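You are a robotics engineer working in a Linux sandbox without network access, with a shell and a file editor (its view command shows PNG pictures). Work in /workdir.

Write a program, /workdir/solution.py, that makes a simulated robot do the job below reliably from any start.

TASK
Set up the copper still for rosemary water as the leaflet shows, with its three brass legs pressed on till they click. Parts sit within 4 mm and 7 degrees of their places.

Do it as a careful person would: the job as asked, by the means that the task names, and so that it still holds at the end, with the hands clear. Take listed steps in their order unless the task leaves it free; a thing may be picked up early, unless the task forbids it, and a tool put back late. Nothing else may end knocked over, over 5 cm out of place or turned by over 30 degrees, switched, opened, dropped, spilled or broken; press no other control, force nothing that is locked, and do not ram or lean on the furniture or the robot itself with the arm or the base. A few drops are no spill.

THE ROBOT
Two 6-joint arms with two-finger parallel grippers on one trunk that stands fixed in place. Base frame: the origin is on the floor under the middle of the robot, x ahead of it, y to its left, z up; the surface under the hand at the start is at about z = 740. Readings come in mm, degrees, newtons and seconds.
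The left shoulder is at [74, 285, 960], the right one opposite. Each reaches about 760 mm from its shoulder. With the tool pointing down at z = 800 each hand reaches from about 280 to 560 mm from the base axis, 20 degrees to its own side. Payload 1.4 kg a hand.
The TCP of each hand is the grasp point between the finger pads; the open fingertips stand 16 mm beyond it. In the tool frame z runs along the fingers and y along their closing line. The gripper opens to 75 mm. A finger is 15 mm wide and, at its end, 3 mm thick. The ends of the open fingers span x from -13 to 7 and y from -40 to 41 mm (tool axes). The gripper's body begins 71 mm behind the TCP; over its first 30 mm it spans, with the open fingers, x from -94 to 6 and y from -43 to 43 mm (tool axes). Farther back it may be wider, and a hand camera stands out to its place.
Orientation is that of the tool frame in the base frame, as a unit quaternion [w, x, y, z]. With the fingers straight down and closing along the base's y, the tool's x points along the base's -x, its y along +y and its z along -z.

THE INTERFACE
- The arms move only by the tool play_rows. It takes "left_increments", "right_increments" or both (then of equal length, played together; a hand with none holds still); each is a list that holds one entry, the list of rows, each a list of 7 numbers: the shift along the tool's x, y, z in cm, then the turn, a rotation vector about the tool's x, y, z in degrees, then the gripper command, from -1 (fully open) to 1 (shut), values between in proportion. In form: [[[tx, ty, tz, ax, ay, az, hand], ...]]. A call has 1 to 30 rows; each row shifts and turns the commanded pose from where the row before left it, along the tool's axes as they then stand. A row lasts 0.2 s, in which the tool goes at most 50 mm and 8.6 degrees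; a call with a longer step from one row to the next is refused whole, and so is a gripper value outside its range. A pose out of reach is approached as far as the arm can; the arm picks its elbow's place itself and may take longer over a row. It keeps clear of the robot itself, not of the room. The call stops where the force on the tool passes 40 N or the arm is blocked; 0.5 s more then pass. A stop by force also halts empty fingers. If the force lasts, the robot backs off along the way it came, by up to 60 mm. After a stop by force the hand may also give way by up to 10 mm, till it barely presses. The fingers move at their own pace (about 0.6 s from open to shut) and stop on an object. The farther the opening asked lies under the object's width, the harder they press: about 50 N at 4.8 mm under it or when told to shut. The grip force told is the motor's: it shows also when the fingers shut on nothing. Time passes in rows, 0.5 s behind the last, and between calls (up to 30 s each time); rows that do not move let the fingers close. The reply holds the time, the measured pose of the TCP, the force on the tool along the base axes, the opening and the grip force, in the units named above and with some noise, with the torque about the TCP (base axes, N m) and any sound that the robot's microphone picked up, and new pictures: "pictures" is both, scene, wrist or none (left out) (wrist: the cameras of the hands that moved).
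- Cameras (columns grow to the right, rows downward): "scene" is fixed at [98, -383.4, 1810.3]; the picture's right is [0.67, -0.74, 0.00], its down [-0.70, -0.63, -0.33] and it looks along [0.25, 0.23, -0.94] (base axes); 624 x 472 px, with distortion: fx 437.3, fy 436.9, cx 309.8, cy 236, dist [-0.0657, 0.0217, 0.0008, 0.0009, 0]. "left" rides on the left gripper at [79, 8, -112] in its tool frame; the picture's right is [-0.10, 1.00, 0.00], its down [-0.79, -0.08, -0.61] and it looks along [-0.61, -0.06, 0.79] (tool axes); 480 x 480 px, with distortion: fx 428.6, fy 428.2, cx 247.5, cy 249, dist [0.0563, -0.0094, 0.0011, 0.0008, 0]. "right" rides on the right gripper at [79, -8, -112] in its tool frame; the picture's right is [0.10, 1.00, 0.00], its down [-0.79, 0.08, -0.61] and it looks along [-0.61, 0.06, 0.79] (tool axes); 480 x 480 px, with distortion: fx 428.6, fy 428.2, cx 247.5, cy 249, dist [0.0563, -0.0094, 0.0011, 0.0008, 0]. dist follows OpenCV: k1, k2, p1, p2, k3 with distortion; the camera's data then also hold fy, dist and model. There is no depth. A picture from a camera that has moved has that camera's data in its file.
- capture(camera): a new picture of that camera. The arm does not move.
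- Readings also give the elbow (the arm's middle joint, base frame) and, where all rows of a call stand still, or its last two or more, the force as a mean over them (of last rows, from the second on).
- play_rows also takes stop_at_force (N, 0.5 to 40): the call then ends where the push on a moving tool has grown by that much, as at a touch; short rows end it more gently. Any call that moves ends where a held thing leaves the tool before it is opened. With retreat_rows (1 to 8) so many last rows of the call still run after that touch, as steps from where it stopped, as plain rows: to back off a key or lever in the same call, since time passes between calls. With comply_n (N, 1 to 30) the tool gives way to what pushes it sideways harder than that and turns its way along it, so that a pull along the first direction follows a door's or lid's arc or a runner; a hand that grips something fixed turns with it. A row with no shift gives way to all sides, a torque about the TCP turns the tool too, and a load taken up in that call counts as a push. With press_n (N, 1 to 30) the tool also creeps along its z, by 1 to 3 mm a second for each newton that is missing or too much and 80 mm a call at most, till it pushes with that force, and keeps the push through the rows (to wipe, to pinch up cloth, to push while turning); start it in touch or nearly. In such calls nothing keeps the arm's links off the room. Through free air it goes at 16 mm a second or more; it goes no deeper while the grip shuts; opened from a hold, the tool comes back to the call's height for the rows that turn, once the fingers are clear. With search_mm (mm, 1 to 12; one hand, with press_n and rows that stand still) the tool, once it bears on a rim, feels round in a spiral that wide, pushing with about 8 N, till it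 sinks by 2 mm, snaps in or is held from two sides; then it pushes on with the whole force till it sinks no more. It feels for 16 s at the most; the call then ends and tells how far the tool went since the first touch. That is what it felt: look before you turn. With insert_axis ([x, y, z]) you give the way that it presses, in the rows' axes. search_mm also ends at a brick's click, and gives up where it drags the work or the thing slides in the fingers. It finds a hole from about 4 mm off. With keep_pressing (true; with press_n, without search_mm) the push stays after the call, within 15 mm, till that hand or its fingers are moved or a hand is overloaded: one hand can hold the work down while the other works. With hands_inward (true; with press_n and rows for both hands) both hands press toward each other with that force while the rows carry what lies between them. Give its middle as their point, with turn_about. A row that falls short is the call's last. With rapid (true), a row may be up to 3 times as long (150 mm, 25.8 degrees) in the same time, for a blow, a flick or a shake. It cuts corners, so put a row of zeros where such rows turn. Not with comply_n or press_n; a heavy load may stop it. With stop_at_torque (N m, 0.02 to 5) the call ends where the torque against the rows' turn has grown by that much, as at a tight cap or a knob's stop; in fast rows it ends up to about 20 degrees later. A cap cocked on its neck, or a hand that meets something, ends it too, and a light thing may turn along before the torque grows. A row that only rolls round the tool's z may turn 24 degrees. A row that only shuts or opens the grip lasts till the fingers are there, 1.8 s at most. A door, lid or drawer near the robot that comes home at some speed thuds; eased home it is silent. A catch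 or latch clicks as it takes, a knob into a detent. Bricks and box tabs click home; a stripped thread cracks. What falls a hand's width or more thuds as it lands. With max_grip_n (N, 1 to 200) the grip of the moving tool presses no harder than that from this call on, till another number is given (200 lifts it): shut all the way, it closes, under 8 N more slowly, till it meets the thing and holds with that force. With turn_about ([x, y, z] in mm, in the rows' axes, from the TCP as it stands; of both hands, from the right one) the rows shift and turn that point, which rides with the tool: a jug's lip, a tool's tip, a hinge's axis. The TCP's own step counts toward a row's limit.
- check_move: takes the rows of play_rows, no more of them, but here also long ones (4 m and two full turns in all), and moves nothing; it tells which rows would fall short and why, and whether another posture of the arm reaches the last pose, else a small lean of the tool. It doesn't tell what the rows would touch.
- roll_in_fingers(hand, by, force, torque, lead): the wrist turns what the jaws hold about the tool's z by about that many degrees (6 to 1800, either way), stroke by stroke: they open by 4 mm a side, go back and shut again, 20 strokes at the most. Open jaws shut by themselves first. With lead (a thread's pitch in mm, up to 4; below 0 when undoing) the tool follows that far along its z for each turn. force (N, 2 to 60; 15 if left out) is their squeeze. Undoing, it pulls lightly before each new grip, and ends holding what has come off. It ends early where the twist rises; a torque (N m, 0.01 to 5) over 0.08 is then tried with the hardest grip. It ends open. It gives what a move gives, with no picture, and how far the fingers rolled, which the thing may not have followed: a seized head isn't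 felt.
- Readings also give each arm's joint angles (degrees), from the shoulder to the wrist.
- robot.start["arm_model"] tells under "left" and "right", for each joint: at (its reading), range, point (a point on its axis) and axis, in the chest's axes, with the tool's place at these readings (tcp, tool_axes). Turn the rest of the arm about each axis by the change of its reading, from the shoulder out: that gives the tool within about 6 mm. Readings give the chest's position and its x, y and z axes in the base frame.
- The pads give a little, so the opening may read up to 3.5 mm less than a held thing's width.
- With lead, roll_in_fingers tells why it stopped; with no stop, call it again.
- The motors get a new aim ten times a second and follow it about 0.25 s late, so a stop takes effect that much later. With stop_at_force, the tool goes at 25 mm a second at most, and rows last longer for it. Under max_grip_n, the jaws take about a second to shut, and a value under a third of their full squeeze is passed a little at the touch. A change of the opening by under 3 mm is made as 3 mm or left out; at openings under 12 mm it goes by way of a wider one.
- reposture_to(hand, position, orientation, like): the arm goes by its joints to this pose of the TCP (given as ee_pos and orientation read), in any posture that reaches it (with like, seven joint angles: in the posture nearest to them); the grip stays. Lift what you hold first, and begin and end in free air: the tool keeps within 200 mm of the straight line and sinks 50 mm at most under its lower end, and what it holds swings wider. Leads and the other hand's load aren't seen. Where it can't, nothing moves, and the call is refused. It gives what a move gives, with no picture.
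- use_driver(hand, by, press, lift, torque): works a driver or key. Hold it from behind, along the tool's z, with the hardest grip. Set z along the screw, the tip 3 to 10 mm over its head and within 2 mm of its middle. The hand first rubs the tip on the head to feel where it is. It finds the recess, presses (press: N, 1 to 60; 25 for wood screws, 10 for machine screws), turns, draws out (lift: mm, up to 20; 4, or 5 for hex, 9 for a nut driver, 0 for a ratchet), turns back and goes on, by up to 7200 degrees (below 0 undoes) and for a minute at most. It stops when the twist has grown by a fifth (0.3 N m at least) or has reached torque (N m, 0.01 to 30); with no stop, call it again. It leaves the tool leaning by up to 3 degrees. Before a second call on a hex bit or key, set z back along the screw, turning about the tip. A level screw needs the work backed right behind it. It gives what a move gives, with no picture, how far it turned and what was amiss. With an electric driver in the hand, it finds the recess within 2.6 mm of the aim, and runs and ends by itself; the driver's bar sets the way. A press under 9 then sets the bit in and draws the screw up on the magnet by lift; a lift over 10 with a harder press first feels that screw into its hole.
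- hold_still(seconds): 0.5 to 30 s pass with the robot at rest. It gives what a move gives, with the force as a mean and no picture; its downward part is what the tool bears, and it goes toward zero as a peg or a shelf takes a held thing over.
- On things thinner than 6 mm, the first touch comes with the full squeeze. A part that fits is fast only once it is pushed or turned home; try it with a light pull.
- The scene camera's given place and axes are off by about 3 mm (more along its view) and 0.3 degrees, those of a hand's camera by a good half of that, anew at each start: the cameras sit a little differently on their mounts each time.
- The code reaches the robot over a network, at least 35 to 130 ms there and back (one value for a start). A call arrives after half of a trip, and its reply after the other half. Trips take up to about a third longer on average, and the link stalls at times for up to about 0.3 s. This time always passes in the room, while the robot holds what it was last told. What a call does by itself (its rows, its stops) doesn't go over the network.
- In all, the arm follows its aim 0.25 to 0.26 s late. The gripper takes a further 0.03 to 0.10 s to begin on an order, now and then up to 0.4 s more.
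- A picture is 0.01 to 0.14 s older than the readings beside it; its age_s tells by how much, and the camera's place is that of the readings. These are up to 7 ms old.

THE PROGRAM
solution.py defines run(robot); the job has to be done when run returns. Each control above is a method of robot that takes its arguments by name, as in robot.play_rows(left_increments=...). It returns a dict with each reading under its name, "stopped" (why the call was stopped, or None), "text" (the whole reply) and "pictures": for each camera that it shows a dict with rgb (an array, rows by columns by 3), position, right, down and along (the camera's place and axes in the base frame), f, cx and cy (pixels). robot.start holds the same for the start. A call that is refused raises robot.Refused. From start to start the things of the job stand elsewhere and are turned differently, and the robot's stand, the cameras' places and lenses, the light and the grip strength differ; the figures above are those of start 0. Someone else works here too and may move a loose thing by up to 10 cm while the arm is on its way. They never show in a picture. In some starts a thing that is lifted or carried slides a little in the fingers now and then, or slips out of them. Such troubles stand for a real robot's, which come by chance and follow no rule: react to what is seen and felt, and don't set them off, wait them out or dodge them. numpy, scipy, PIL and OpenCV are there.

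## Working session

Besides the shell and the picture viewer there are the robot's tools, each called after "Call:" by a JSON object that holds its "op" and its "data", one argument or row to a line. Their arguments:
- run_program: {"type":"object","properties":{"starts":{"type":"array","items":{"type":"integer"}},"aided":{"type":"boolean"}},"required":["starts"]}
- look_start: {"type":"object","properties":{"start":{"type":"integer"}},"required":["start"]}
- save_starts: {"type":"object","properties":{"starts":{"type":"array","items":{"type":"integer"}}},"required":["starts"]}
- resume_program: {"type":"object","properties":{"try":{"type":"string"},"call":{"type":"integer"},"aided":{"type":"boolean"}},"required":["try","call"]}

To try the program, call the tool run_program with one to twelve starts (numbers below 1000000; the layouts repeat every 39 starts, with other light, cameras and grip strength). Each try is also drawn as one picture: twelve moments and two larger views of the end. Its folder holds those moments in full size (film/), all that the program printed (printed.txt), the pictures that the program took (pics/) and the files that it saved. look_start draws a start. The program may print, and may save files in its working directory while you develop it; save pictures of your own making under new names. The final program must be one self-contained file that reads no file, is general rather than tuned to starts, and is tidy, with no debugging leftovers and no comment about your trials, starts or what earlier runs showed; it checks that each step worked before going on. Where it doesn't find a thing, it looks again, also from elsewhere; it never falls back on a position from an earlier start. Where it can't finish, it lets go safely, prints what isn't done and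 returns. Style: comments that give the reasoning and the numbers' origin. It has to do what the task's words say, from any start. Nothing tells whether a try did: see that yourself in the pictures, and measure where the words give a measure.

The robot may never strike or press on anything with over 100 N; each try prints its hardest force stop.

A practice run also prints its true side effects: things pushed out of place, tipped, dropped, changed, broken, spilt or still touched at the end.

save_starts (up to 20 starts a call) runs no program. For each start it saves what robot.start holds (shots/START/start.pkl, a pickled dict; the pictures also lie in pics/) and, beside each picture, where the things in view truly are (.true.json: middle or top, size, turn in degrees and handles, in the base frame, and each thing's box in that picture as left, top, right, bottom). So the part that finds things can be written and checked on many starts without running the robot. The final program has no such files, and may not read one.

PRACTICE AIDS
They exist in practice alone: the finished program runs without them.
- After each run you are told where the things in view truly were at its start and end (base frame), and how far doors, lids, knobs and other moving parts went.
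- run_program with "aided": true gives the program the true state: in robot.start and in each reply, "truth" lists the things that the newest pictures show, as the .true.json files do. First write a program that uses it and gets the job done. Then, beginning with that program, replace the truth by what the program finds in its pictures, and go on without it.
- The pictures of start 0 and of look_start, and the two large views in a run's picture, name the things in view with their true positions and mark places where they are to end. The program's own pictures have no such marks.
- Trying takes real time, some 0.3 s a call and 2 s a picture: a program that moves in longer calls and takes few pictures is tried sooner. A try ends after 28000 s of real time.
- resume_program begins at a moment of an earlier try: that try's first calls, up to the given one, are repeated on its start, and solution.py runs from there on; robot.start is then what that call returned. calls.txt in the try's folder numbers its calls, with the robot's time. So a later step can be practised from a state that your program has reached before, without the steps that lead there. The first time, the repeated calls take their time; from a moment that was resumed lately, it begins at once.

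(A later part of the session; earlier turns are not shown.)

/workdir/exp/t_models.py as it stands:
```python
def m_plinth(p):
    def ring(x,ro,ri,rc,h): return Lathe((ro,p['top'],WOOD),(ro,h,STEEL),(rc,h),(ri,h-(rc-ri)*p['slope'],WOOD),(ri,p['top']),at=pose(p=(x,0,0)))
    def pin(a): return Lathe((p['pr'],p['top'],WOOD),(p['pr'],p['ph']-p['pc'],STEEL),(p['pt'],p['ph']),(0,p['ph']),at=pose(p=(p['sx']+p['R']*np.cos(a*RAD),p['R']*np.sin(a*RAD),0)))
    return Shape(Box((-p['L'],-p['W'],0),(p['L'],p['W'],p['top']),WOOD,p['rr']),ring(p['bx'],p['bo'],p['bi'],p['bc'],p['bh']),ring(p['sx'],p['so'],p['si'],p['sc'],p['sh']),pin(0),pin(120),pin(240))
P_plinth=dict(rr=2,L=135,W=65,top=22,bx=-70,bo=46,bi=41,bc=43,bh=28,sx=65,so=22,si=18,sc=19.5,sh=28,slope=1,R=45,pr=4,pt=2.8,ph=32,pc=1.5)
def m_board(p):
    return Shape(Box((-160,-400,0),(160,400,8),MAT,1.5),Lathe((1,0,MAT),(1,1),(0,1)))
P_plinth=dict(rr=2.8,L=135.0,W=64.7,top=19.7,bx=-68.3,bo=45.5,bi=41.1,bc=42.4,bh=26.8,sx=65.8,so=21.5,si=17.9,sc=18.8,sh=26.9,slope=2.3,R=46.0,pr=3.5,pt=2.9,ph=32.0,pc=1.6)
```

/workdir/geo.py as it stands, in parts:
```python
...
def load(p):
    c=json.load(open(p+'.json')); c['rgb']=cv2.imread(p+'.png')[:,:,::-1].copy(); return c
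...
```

View /workdir/start0/pics/000_scene.png

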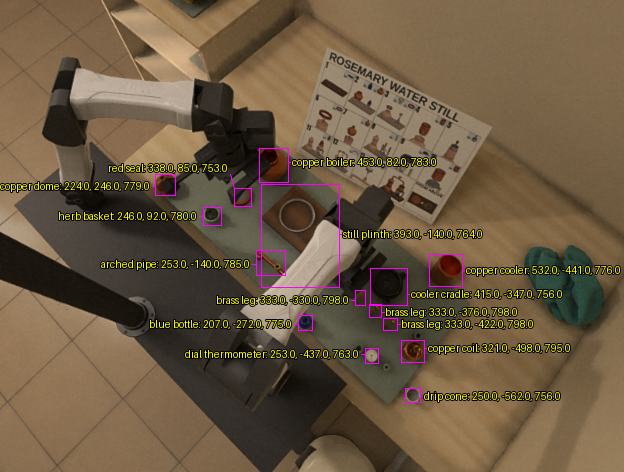

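View /workdir/v/p0.png

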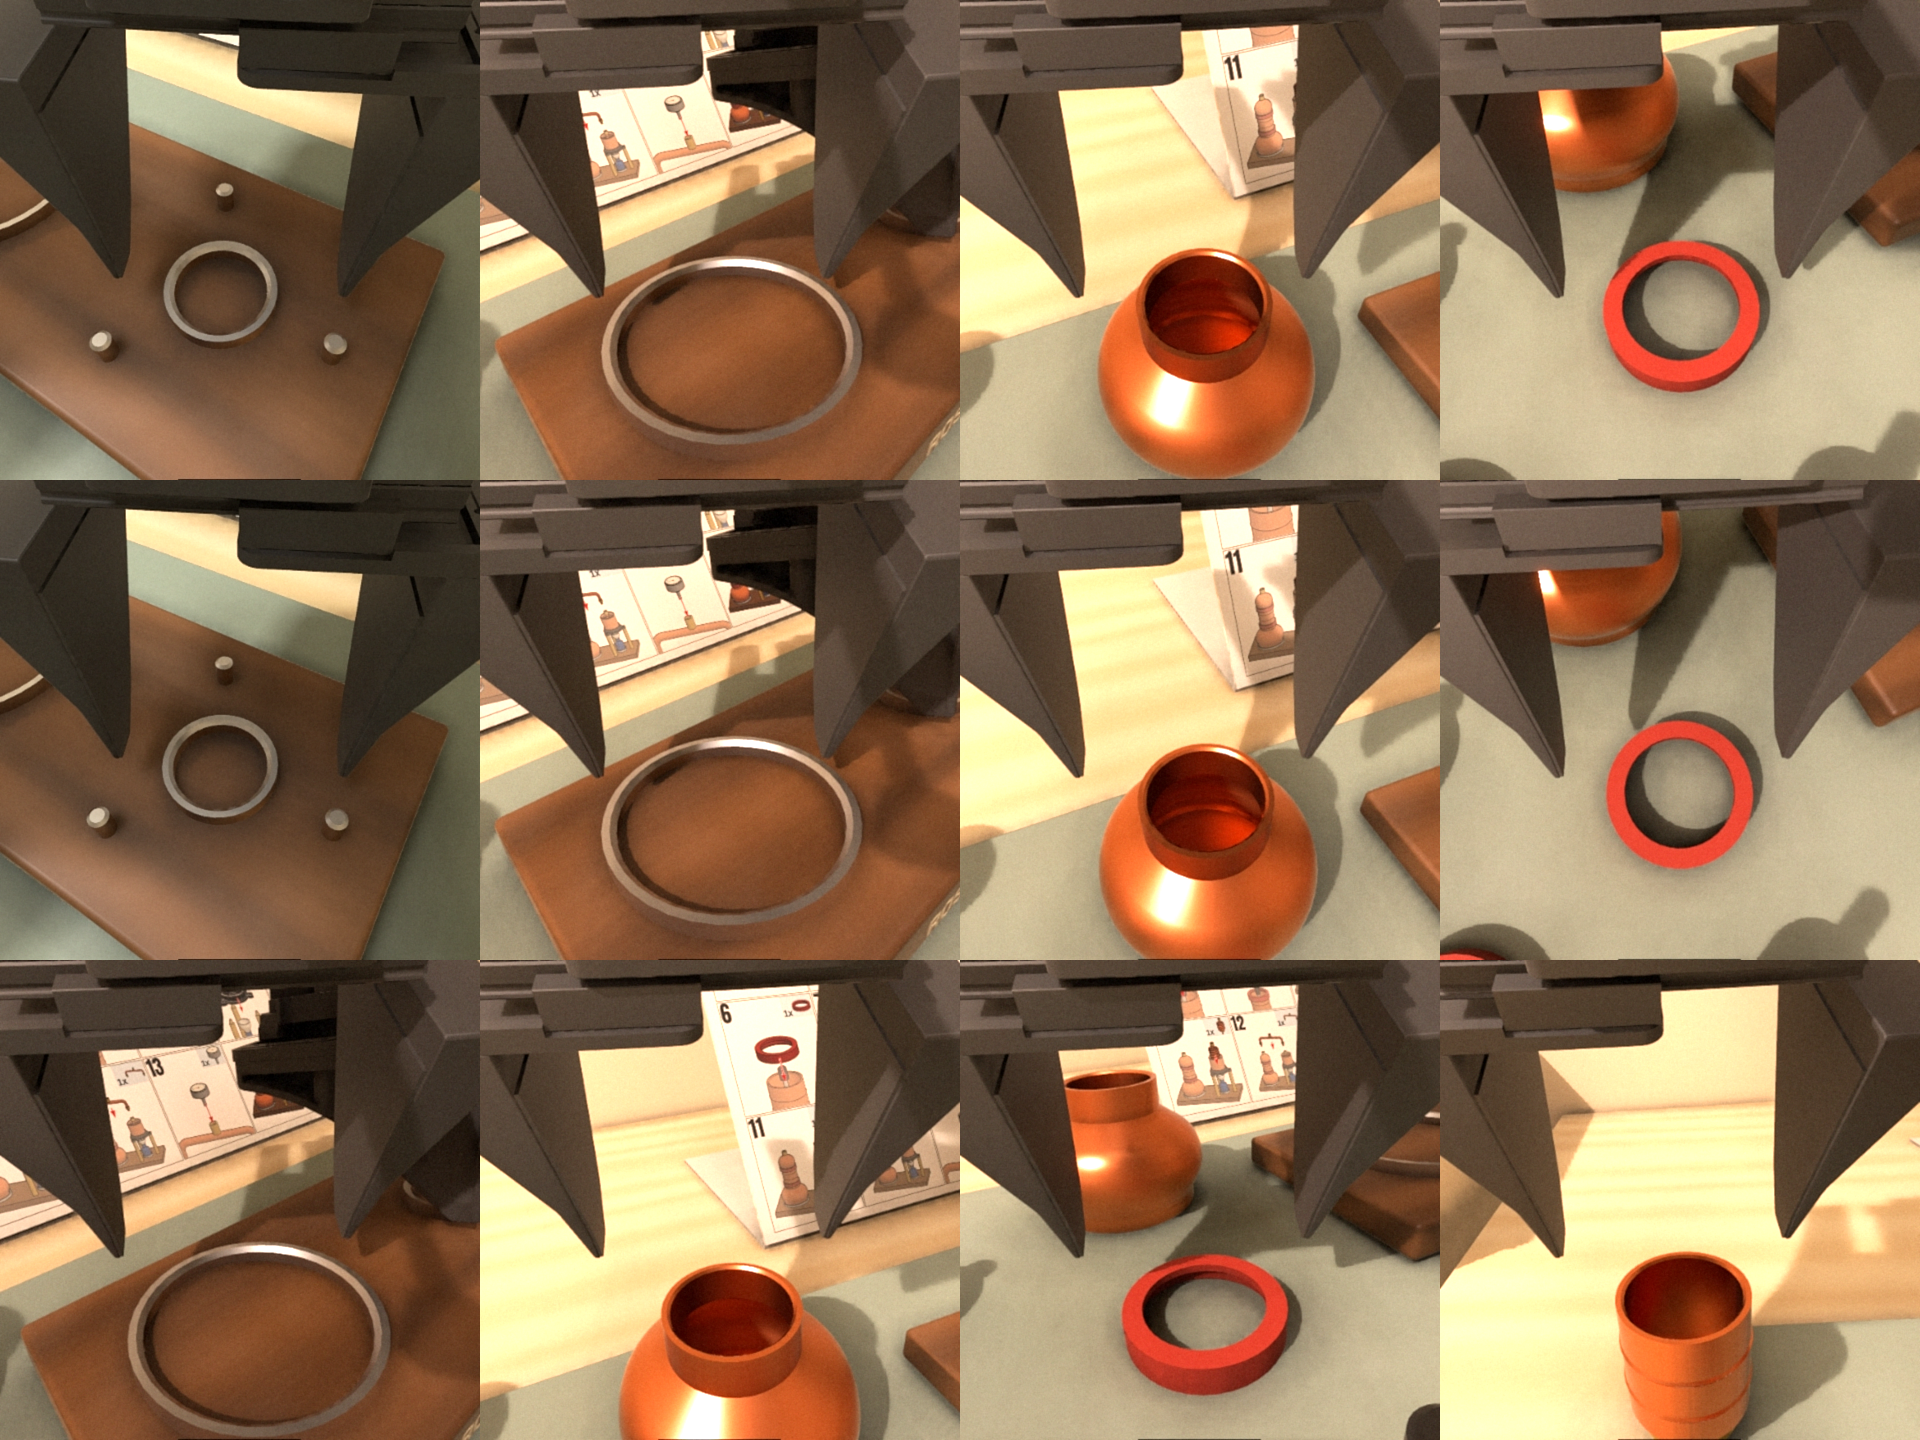

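View /workdir/v/p1.png

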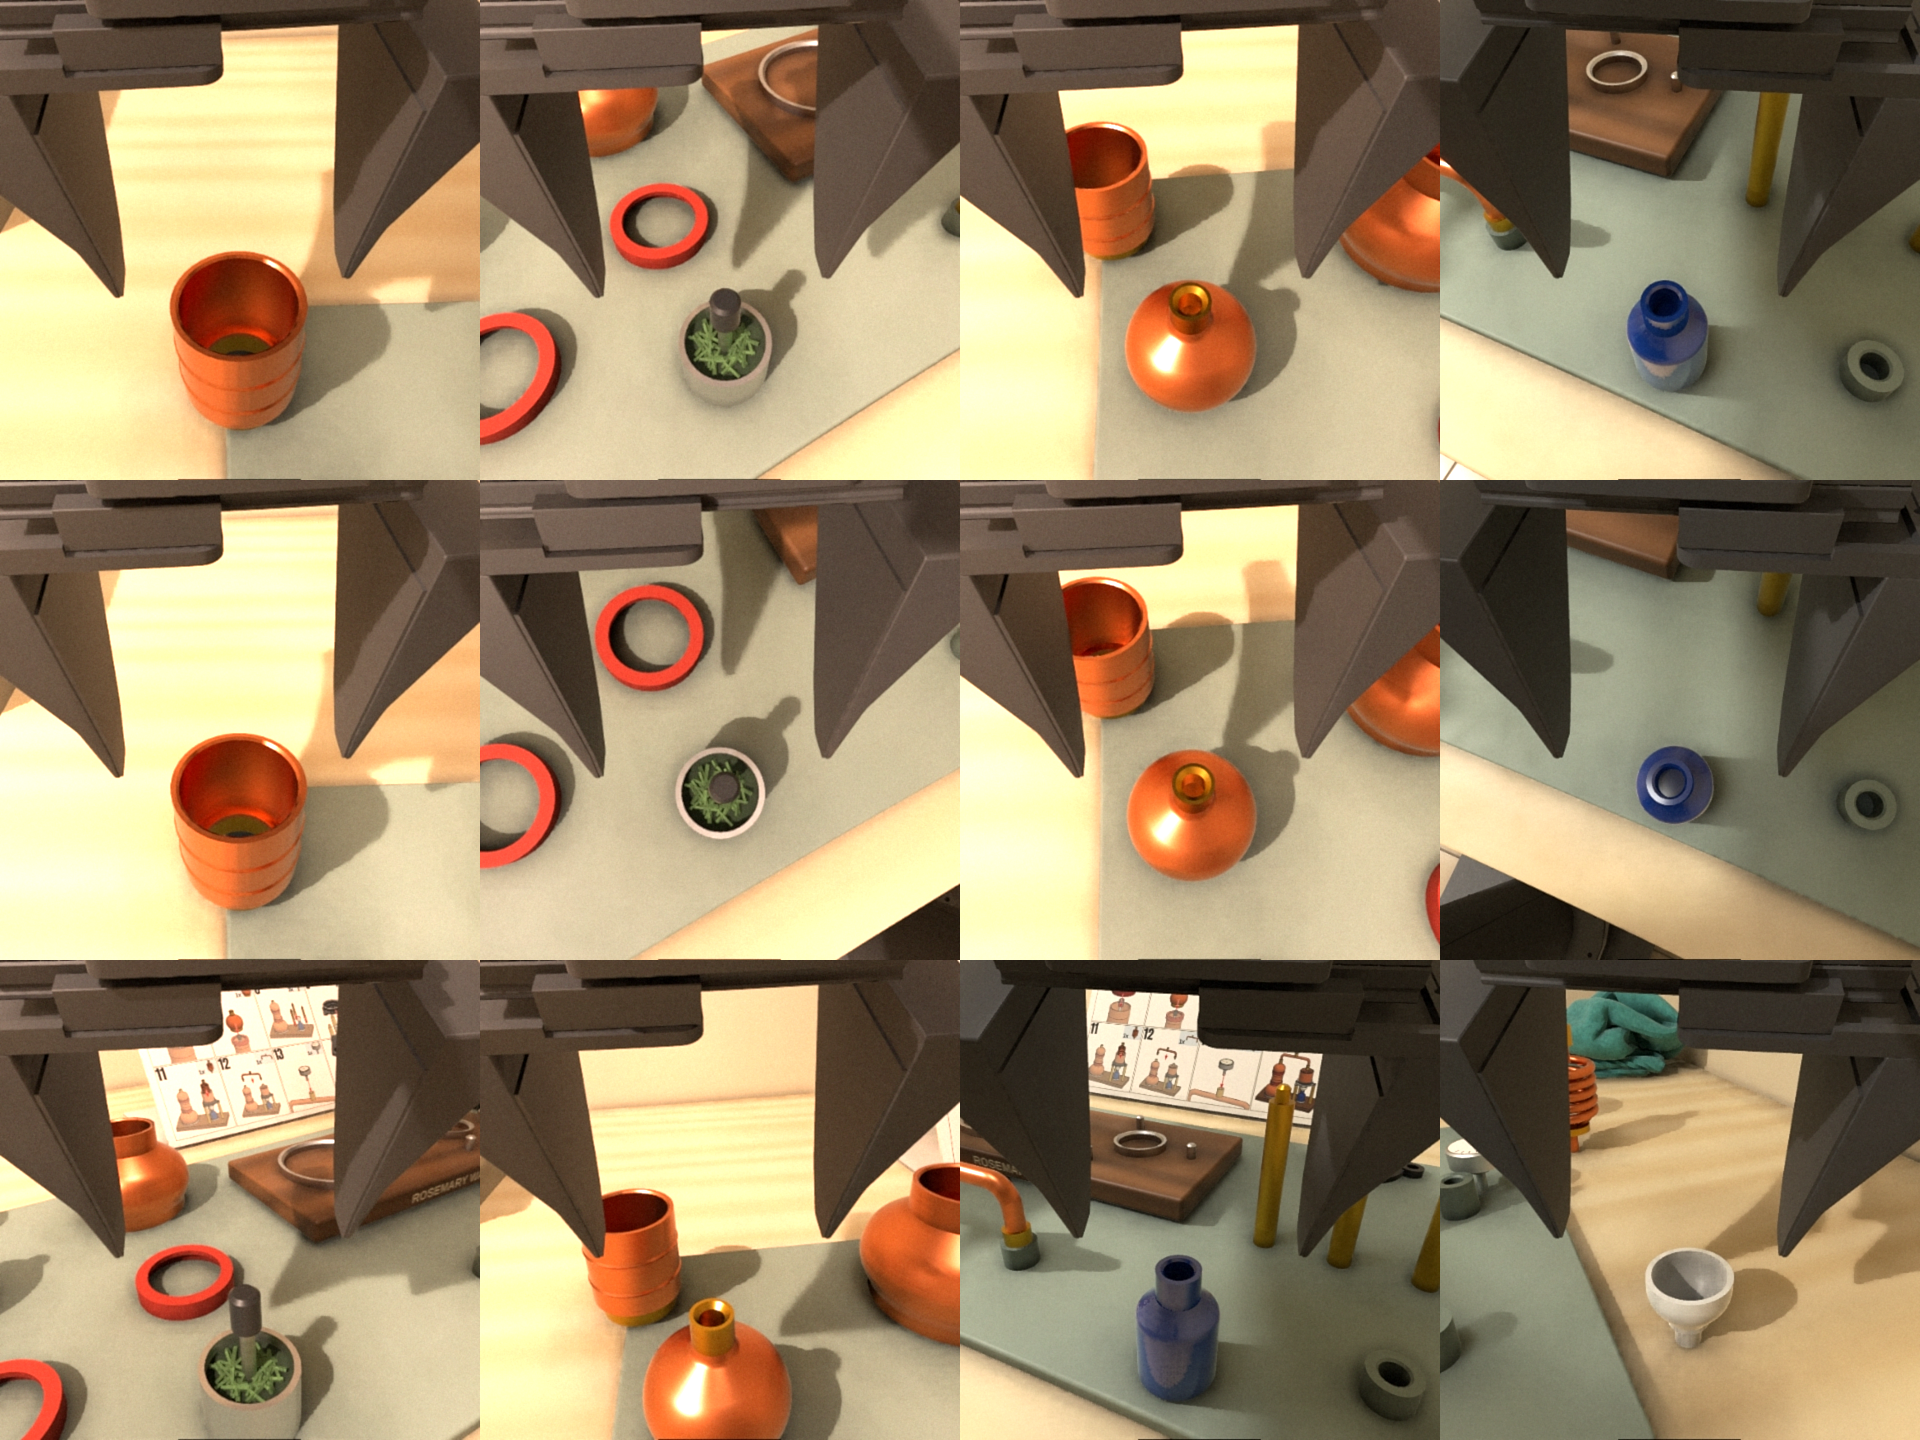

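View /workdir/v/p2.png

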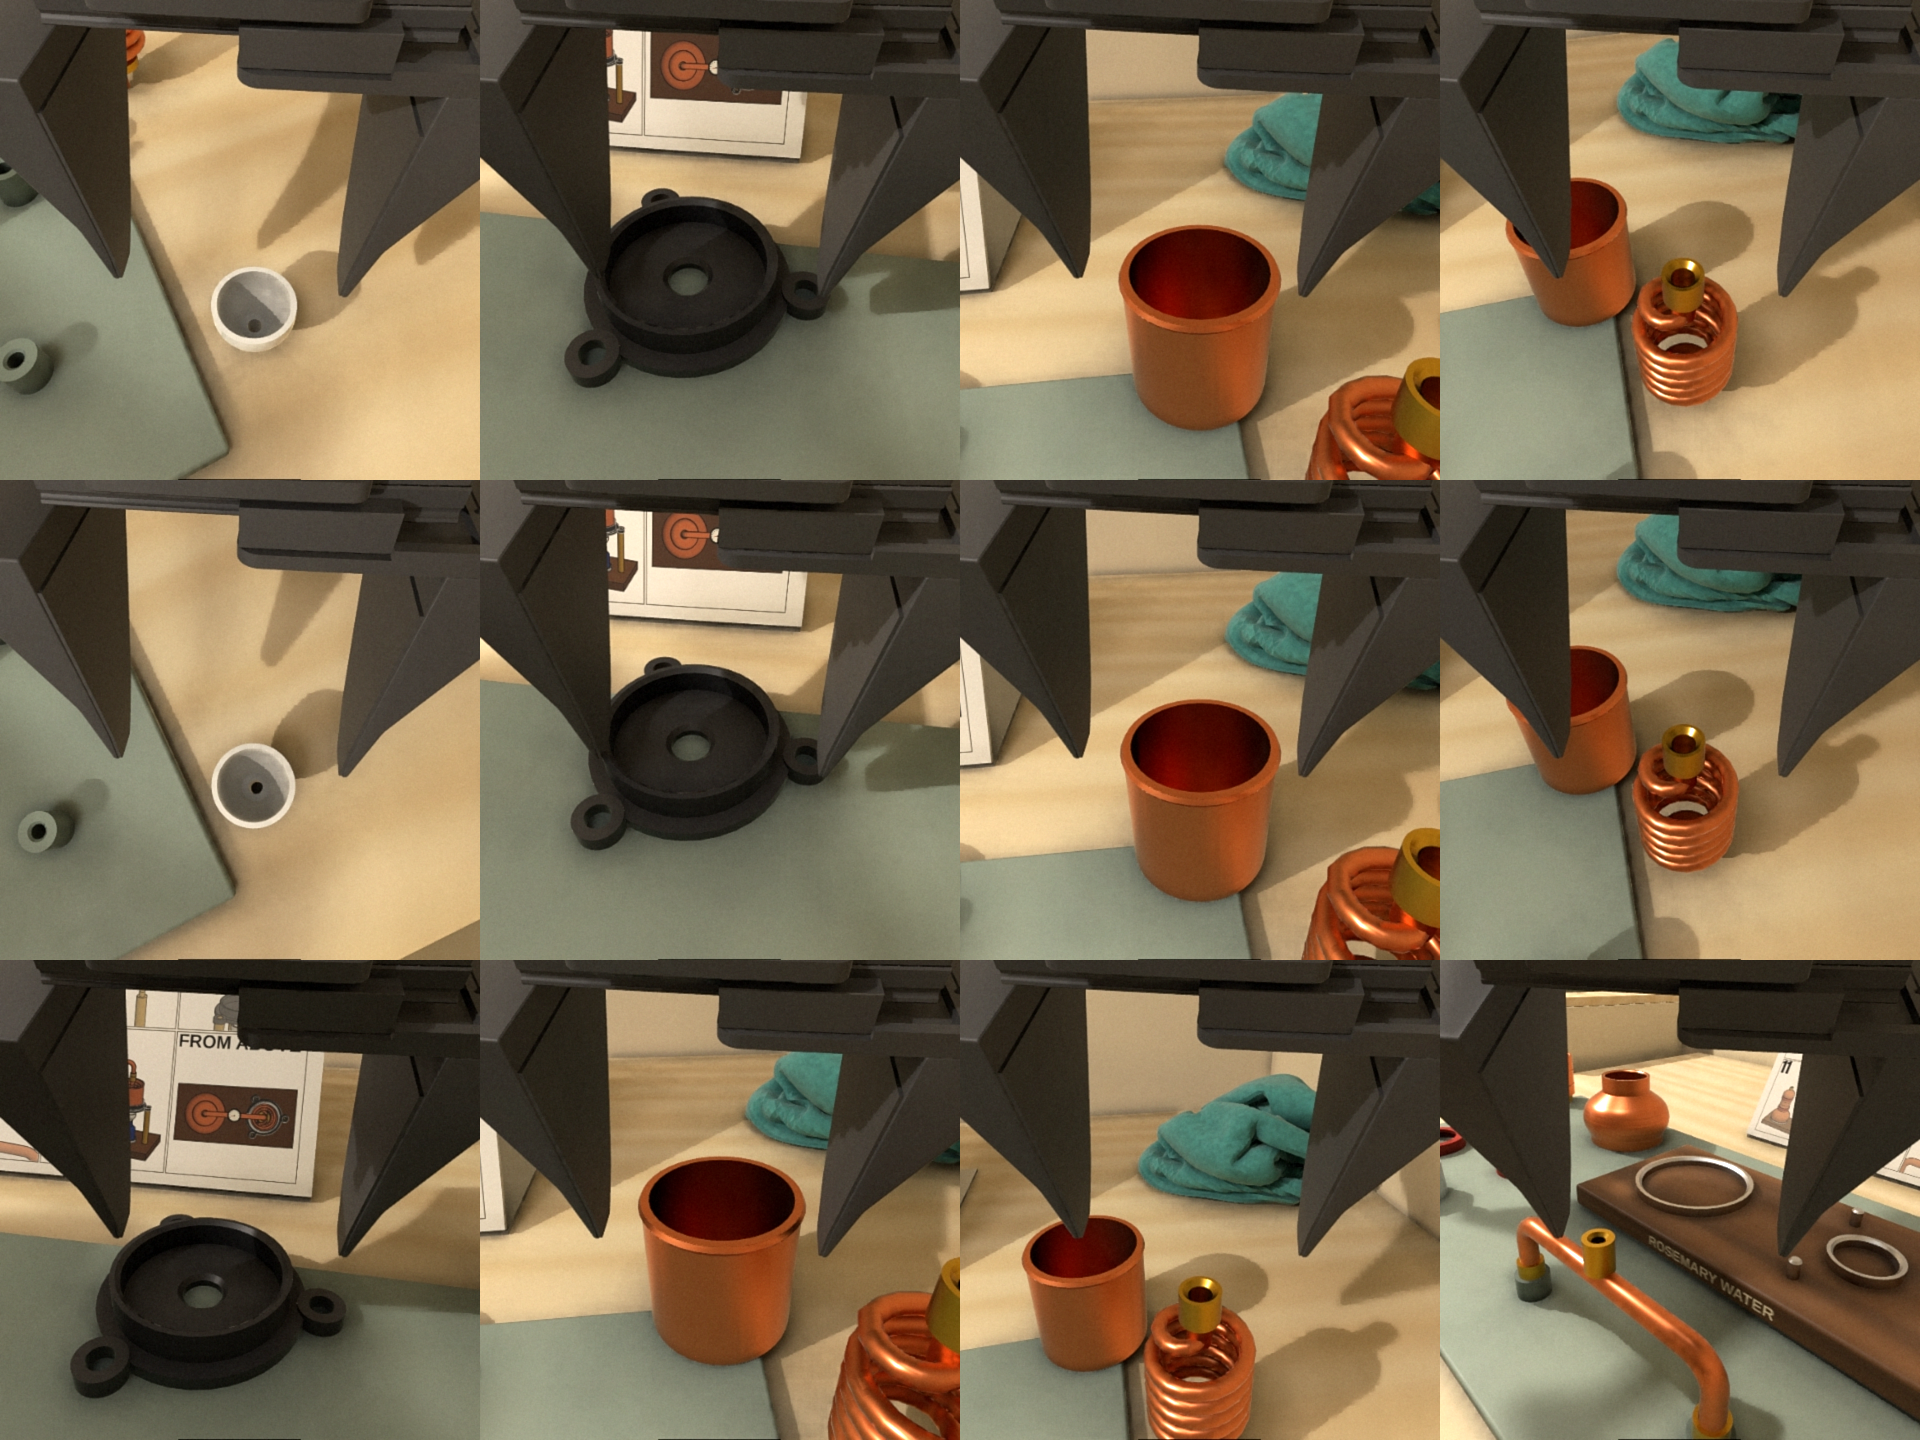

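View /workdir/v/p3.png

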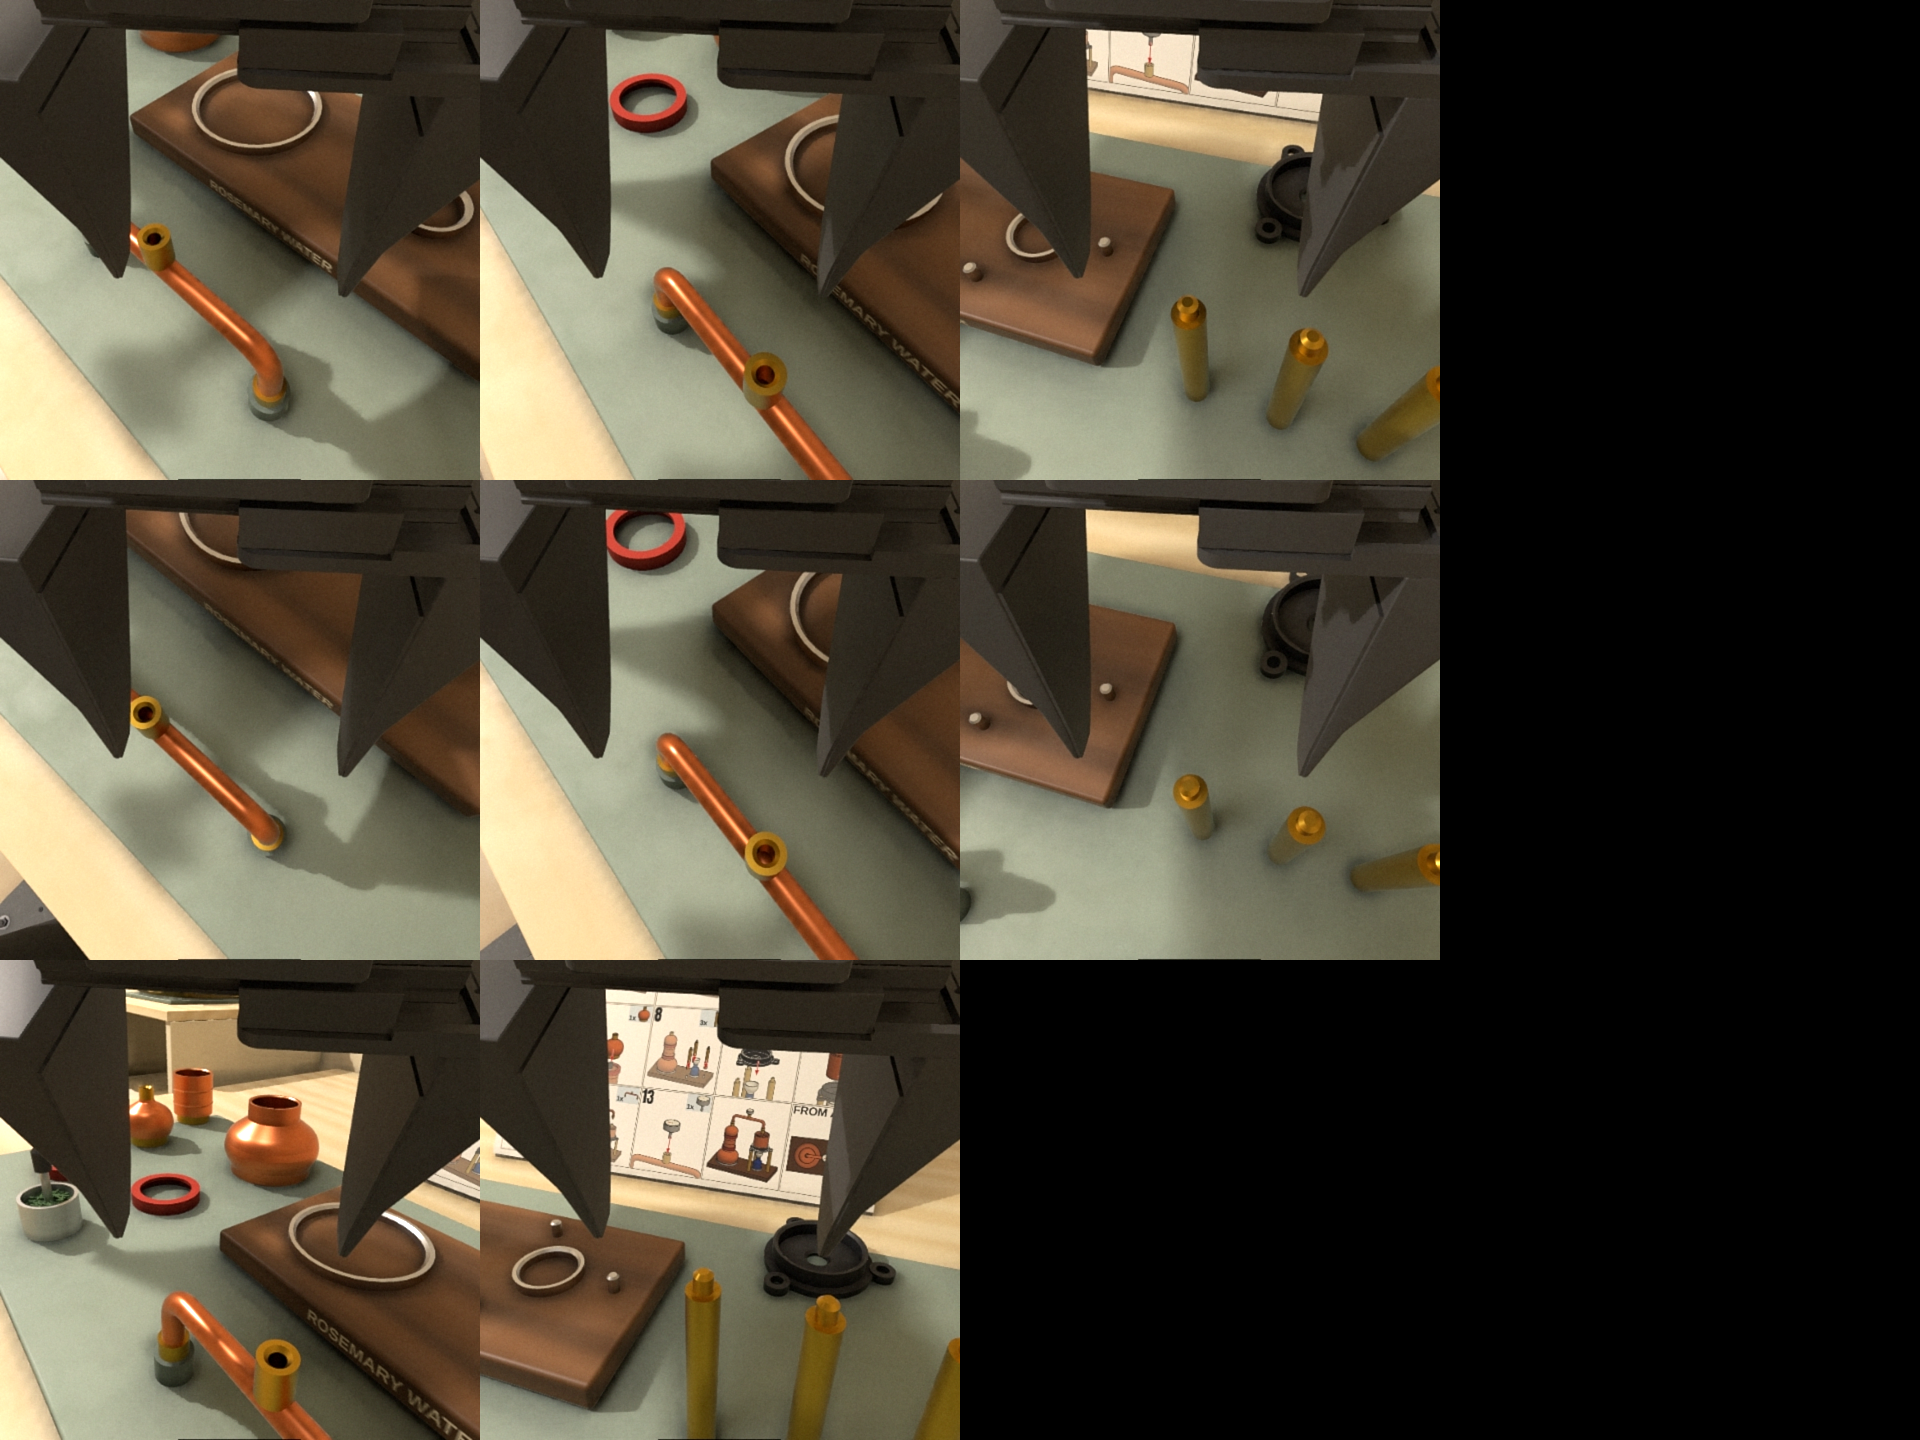

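View /workdir/v/l.png

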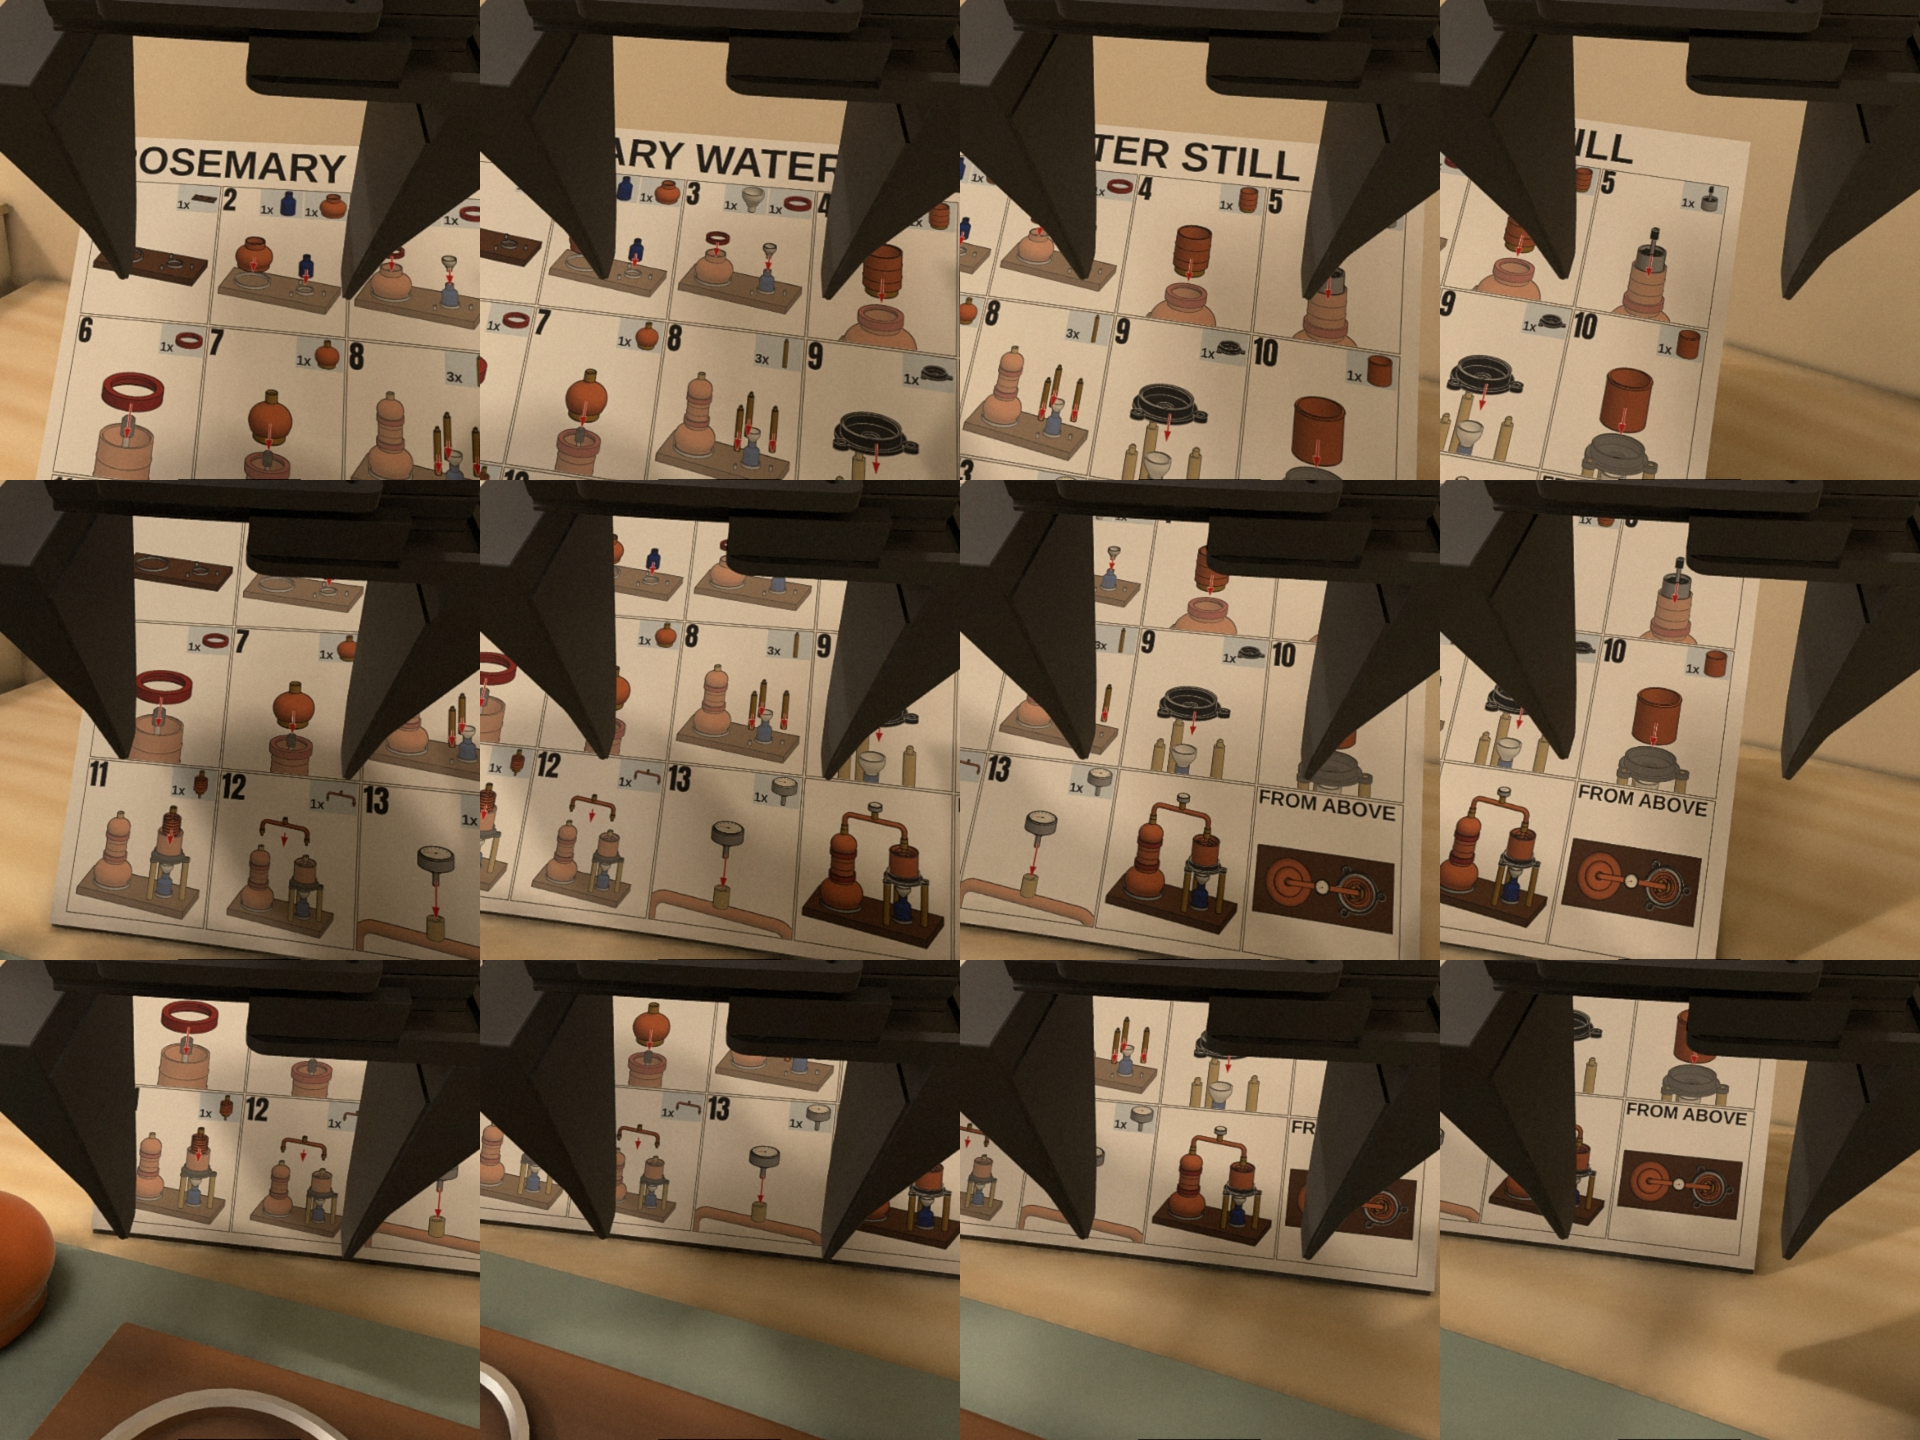

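```bash
cd /workdir && cat > exp/g1.py <<'E'
exec(open('/workdir/exp/lib.py').read())
L=pickle.load(open('runs/007_start15/log.pkl','rb'))
ims=[]
import glob
for i,l in enumerate(L):
    if l['r']['pictures']: print(i,l['tag'],list(l['r']['pictures']),l['r']['left_gripper_width'],l['r']['right_gripper_width'])
def ld(p): return cv2.imread('runs/007_start15/pics/'+p+'.png')
ims=[ld(p) for p in('000_left','026_left','025_left','024_left','000_right','030_right')]
ims=[cv2.resize((255*(i/255.)**0.6).astype(np.uint8),None,fx=4/3,fy=4/3,interpolation=cv2.INTER_CUBIC) for i in ims]
cv2.imwrite('v/o.png',np.vstack([np.hstack(ims[:3]),np.hstack(ims[3:])]))
E
python3 exp/g1.py
```

```text
5 gripper ['scene', 'right'] 75.0 75.0
7 gripper ['scene', 'right'] 75.0 75.0
9 gripper ['scene', 'right'] 75.0 75.0
11 gripper ['scene', 'right'] 75.0 75.0
13 gripper ['scene', 'right'] 75.0 75.0
15 gripper ['scene', 'right'] 75.0 75.0
18 gripper ['scene', 'right'] 0.0 75.0
20 gripper ['scene', 'right'] 0.0 75.0
21 grip ['left'] 14.9 75.0
22 grip ['left'] 30.1 75.0
23 grip ['left'] 49.0 75.0
26 grip ['right'] 49.0 0.0
```

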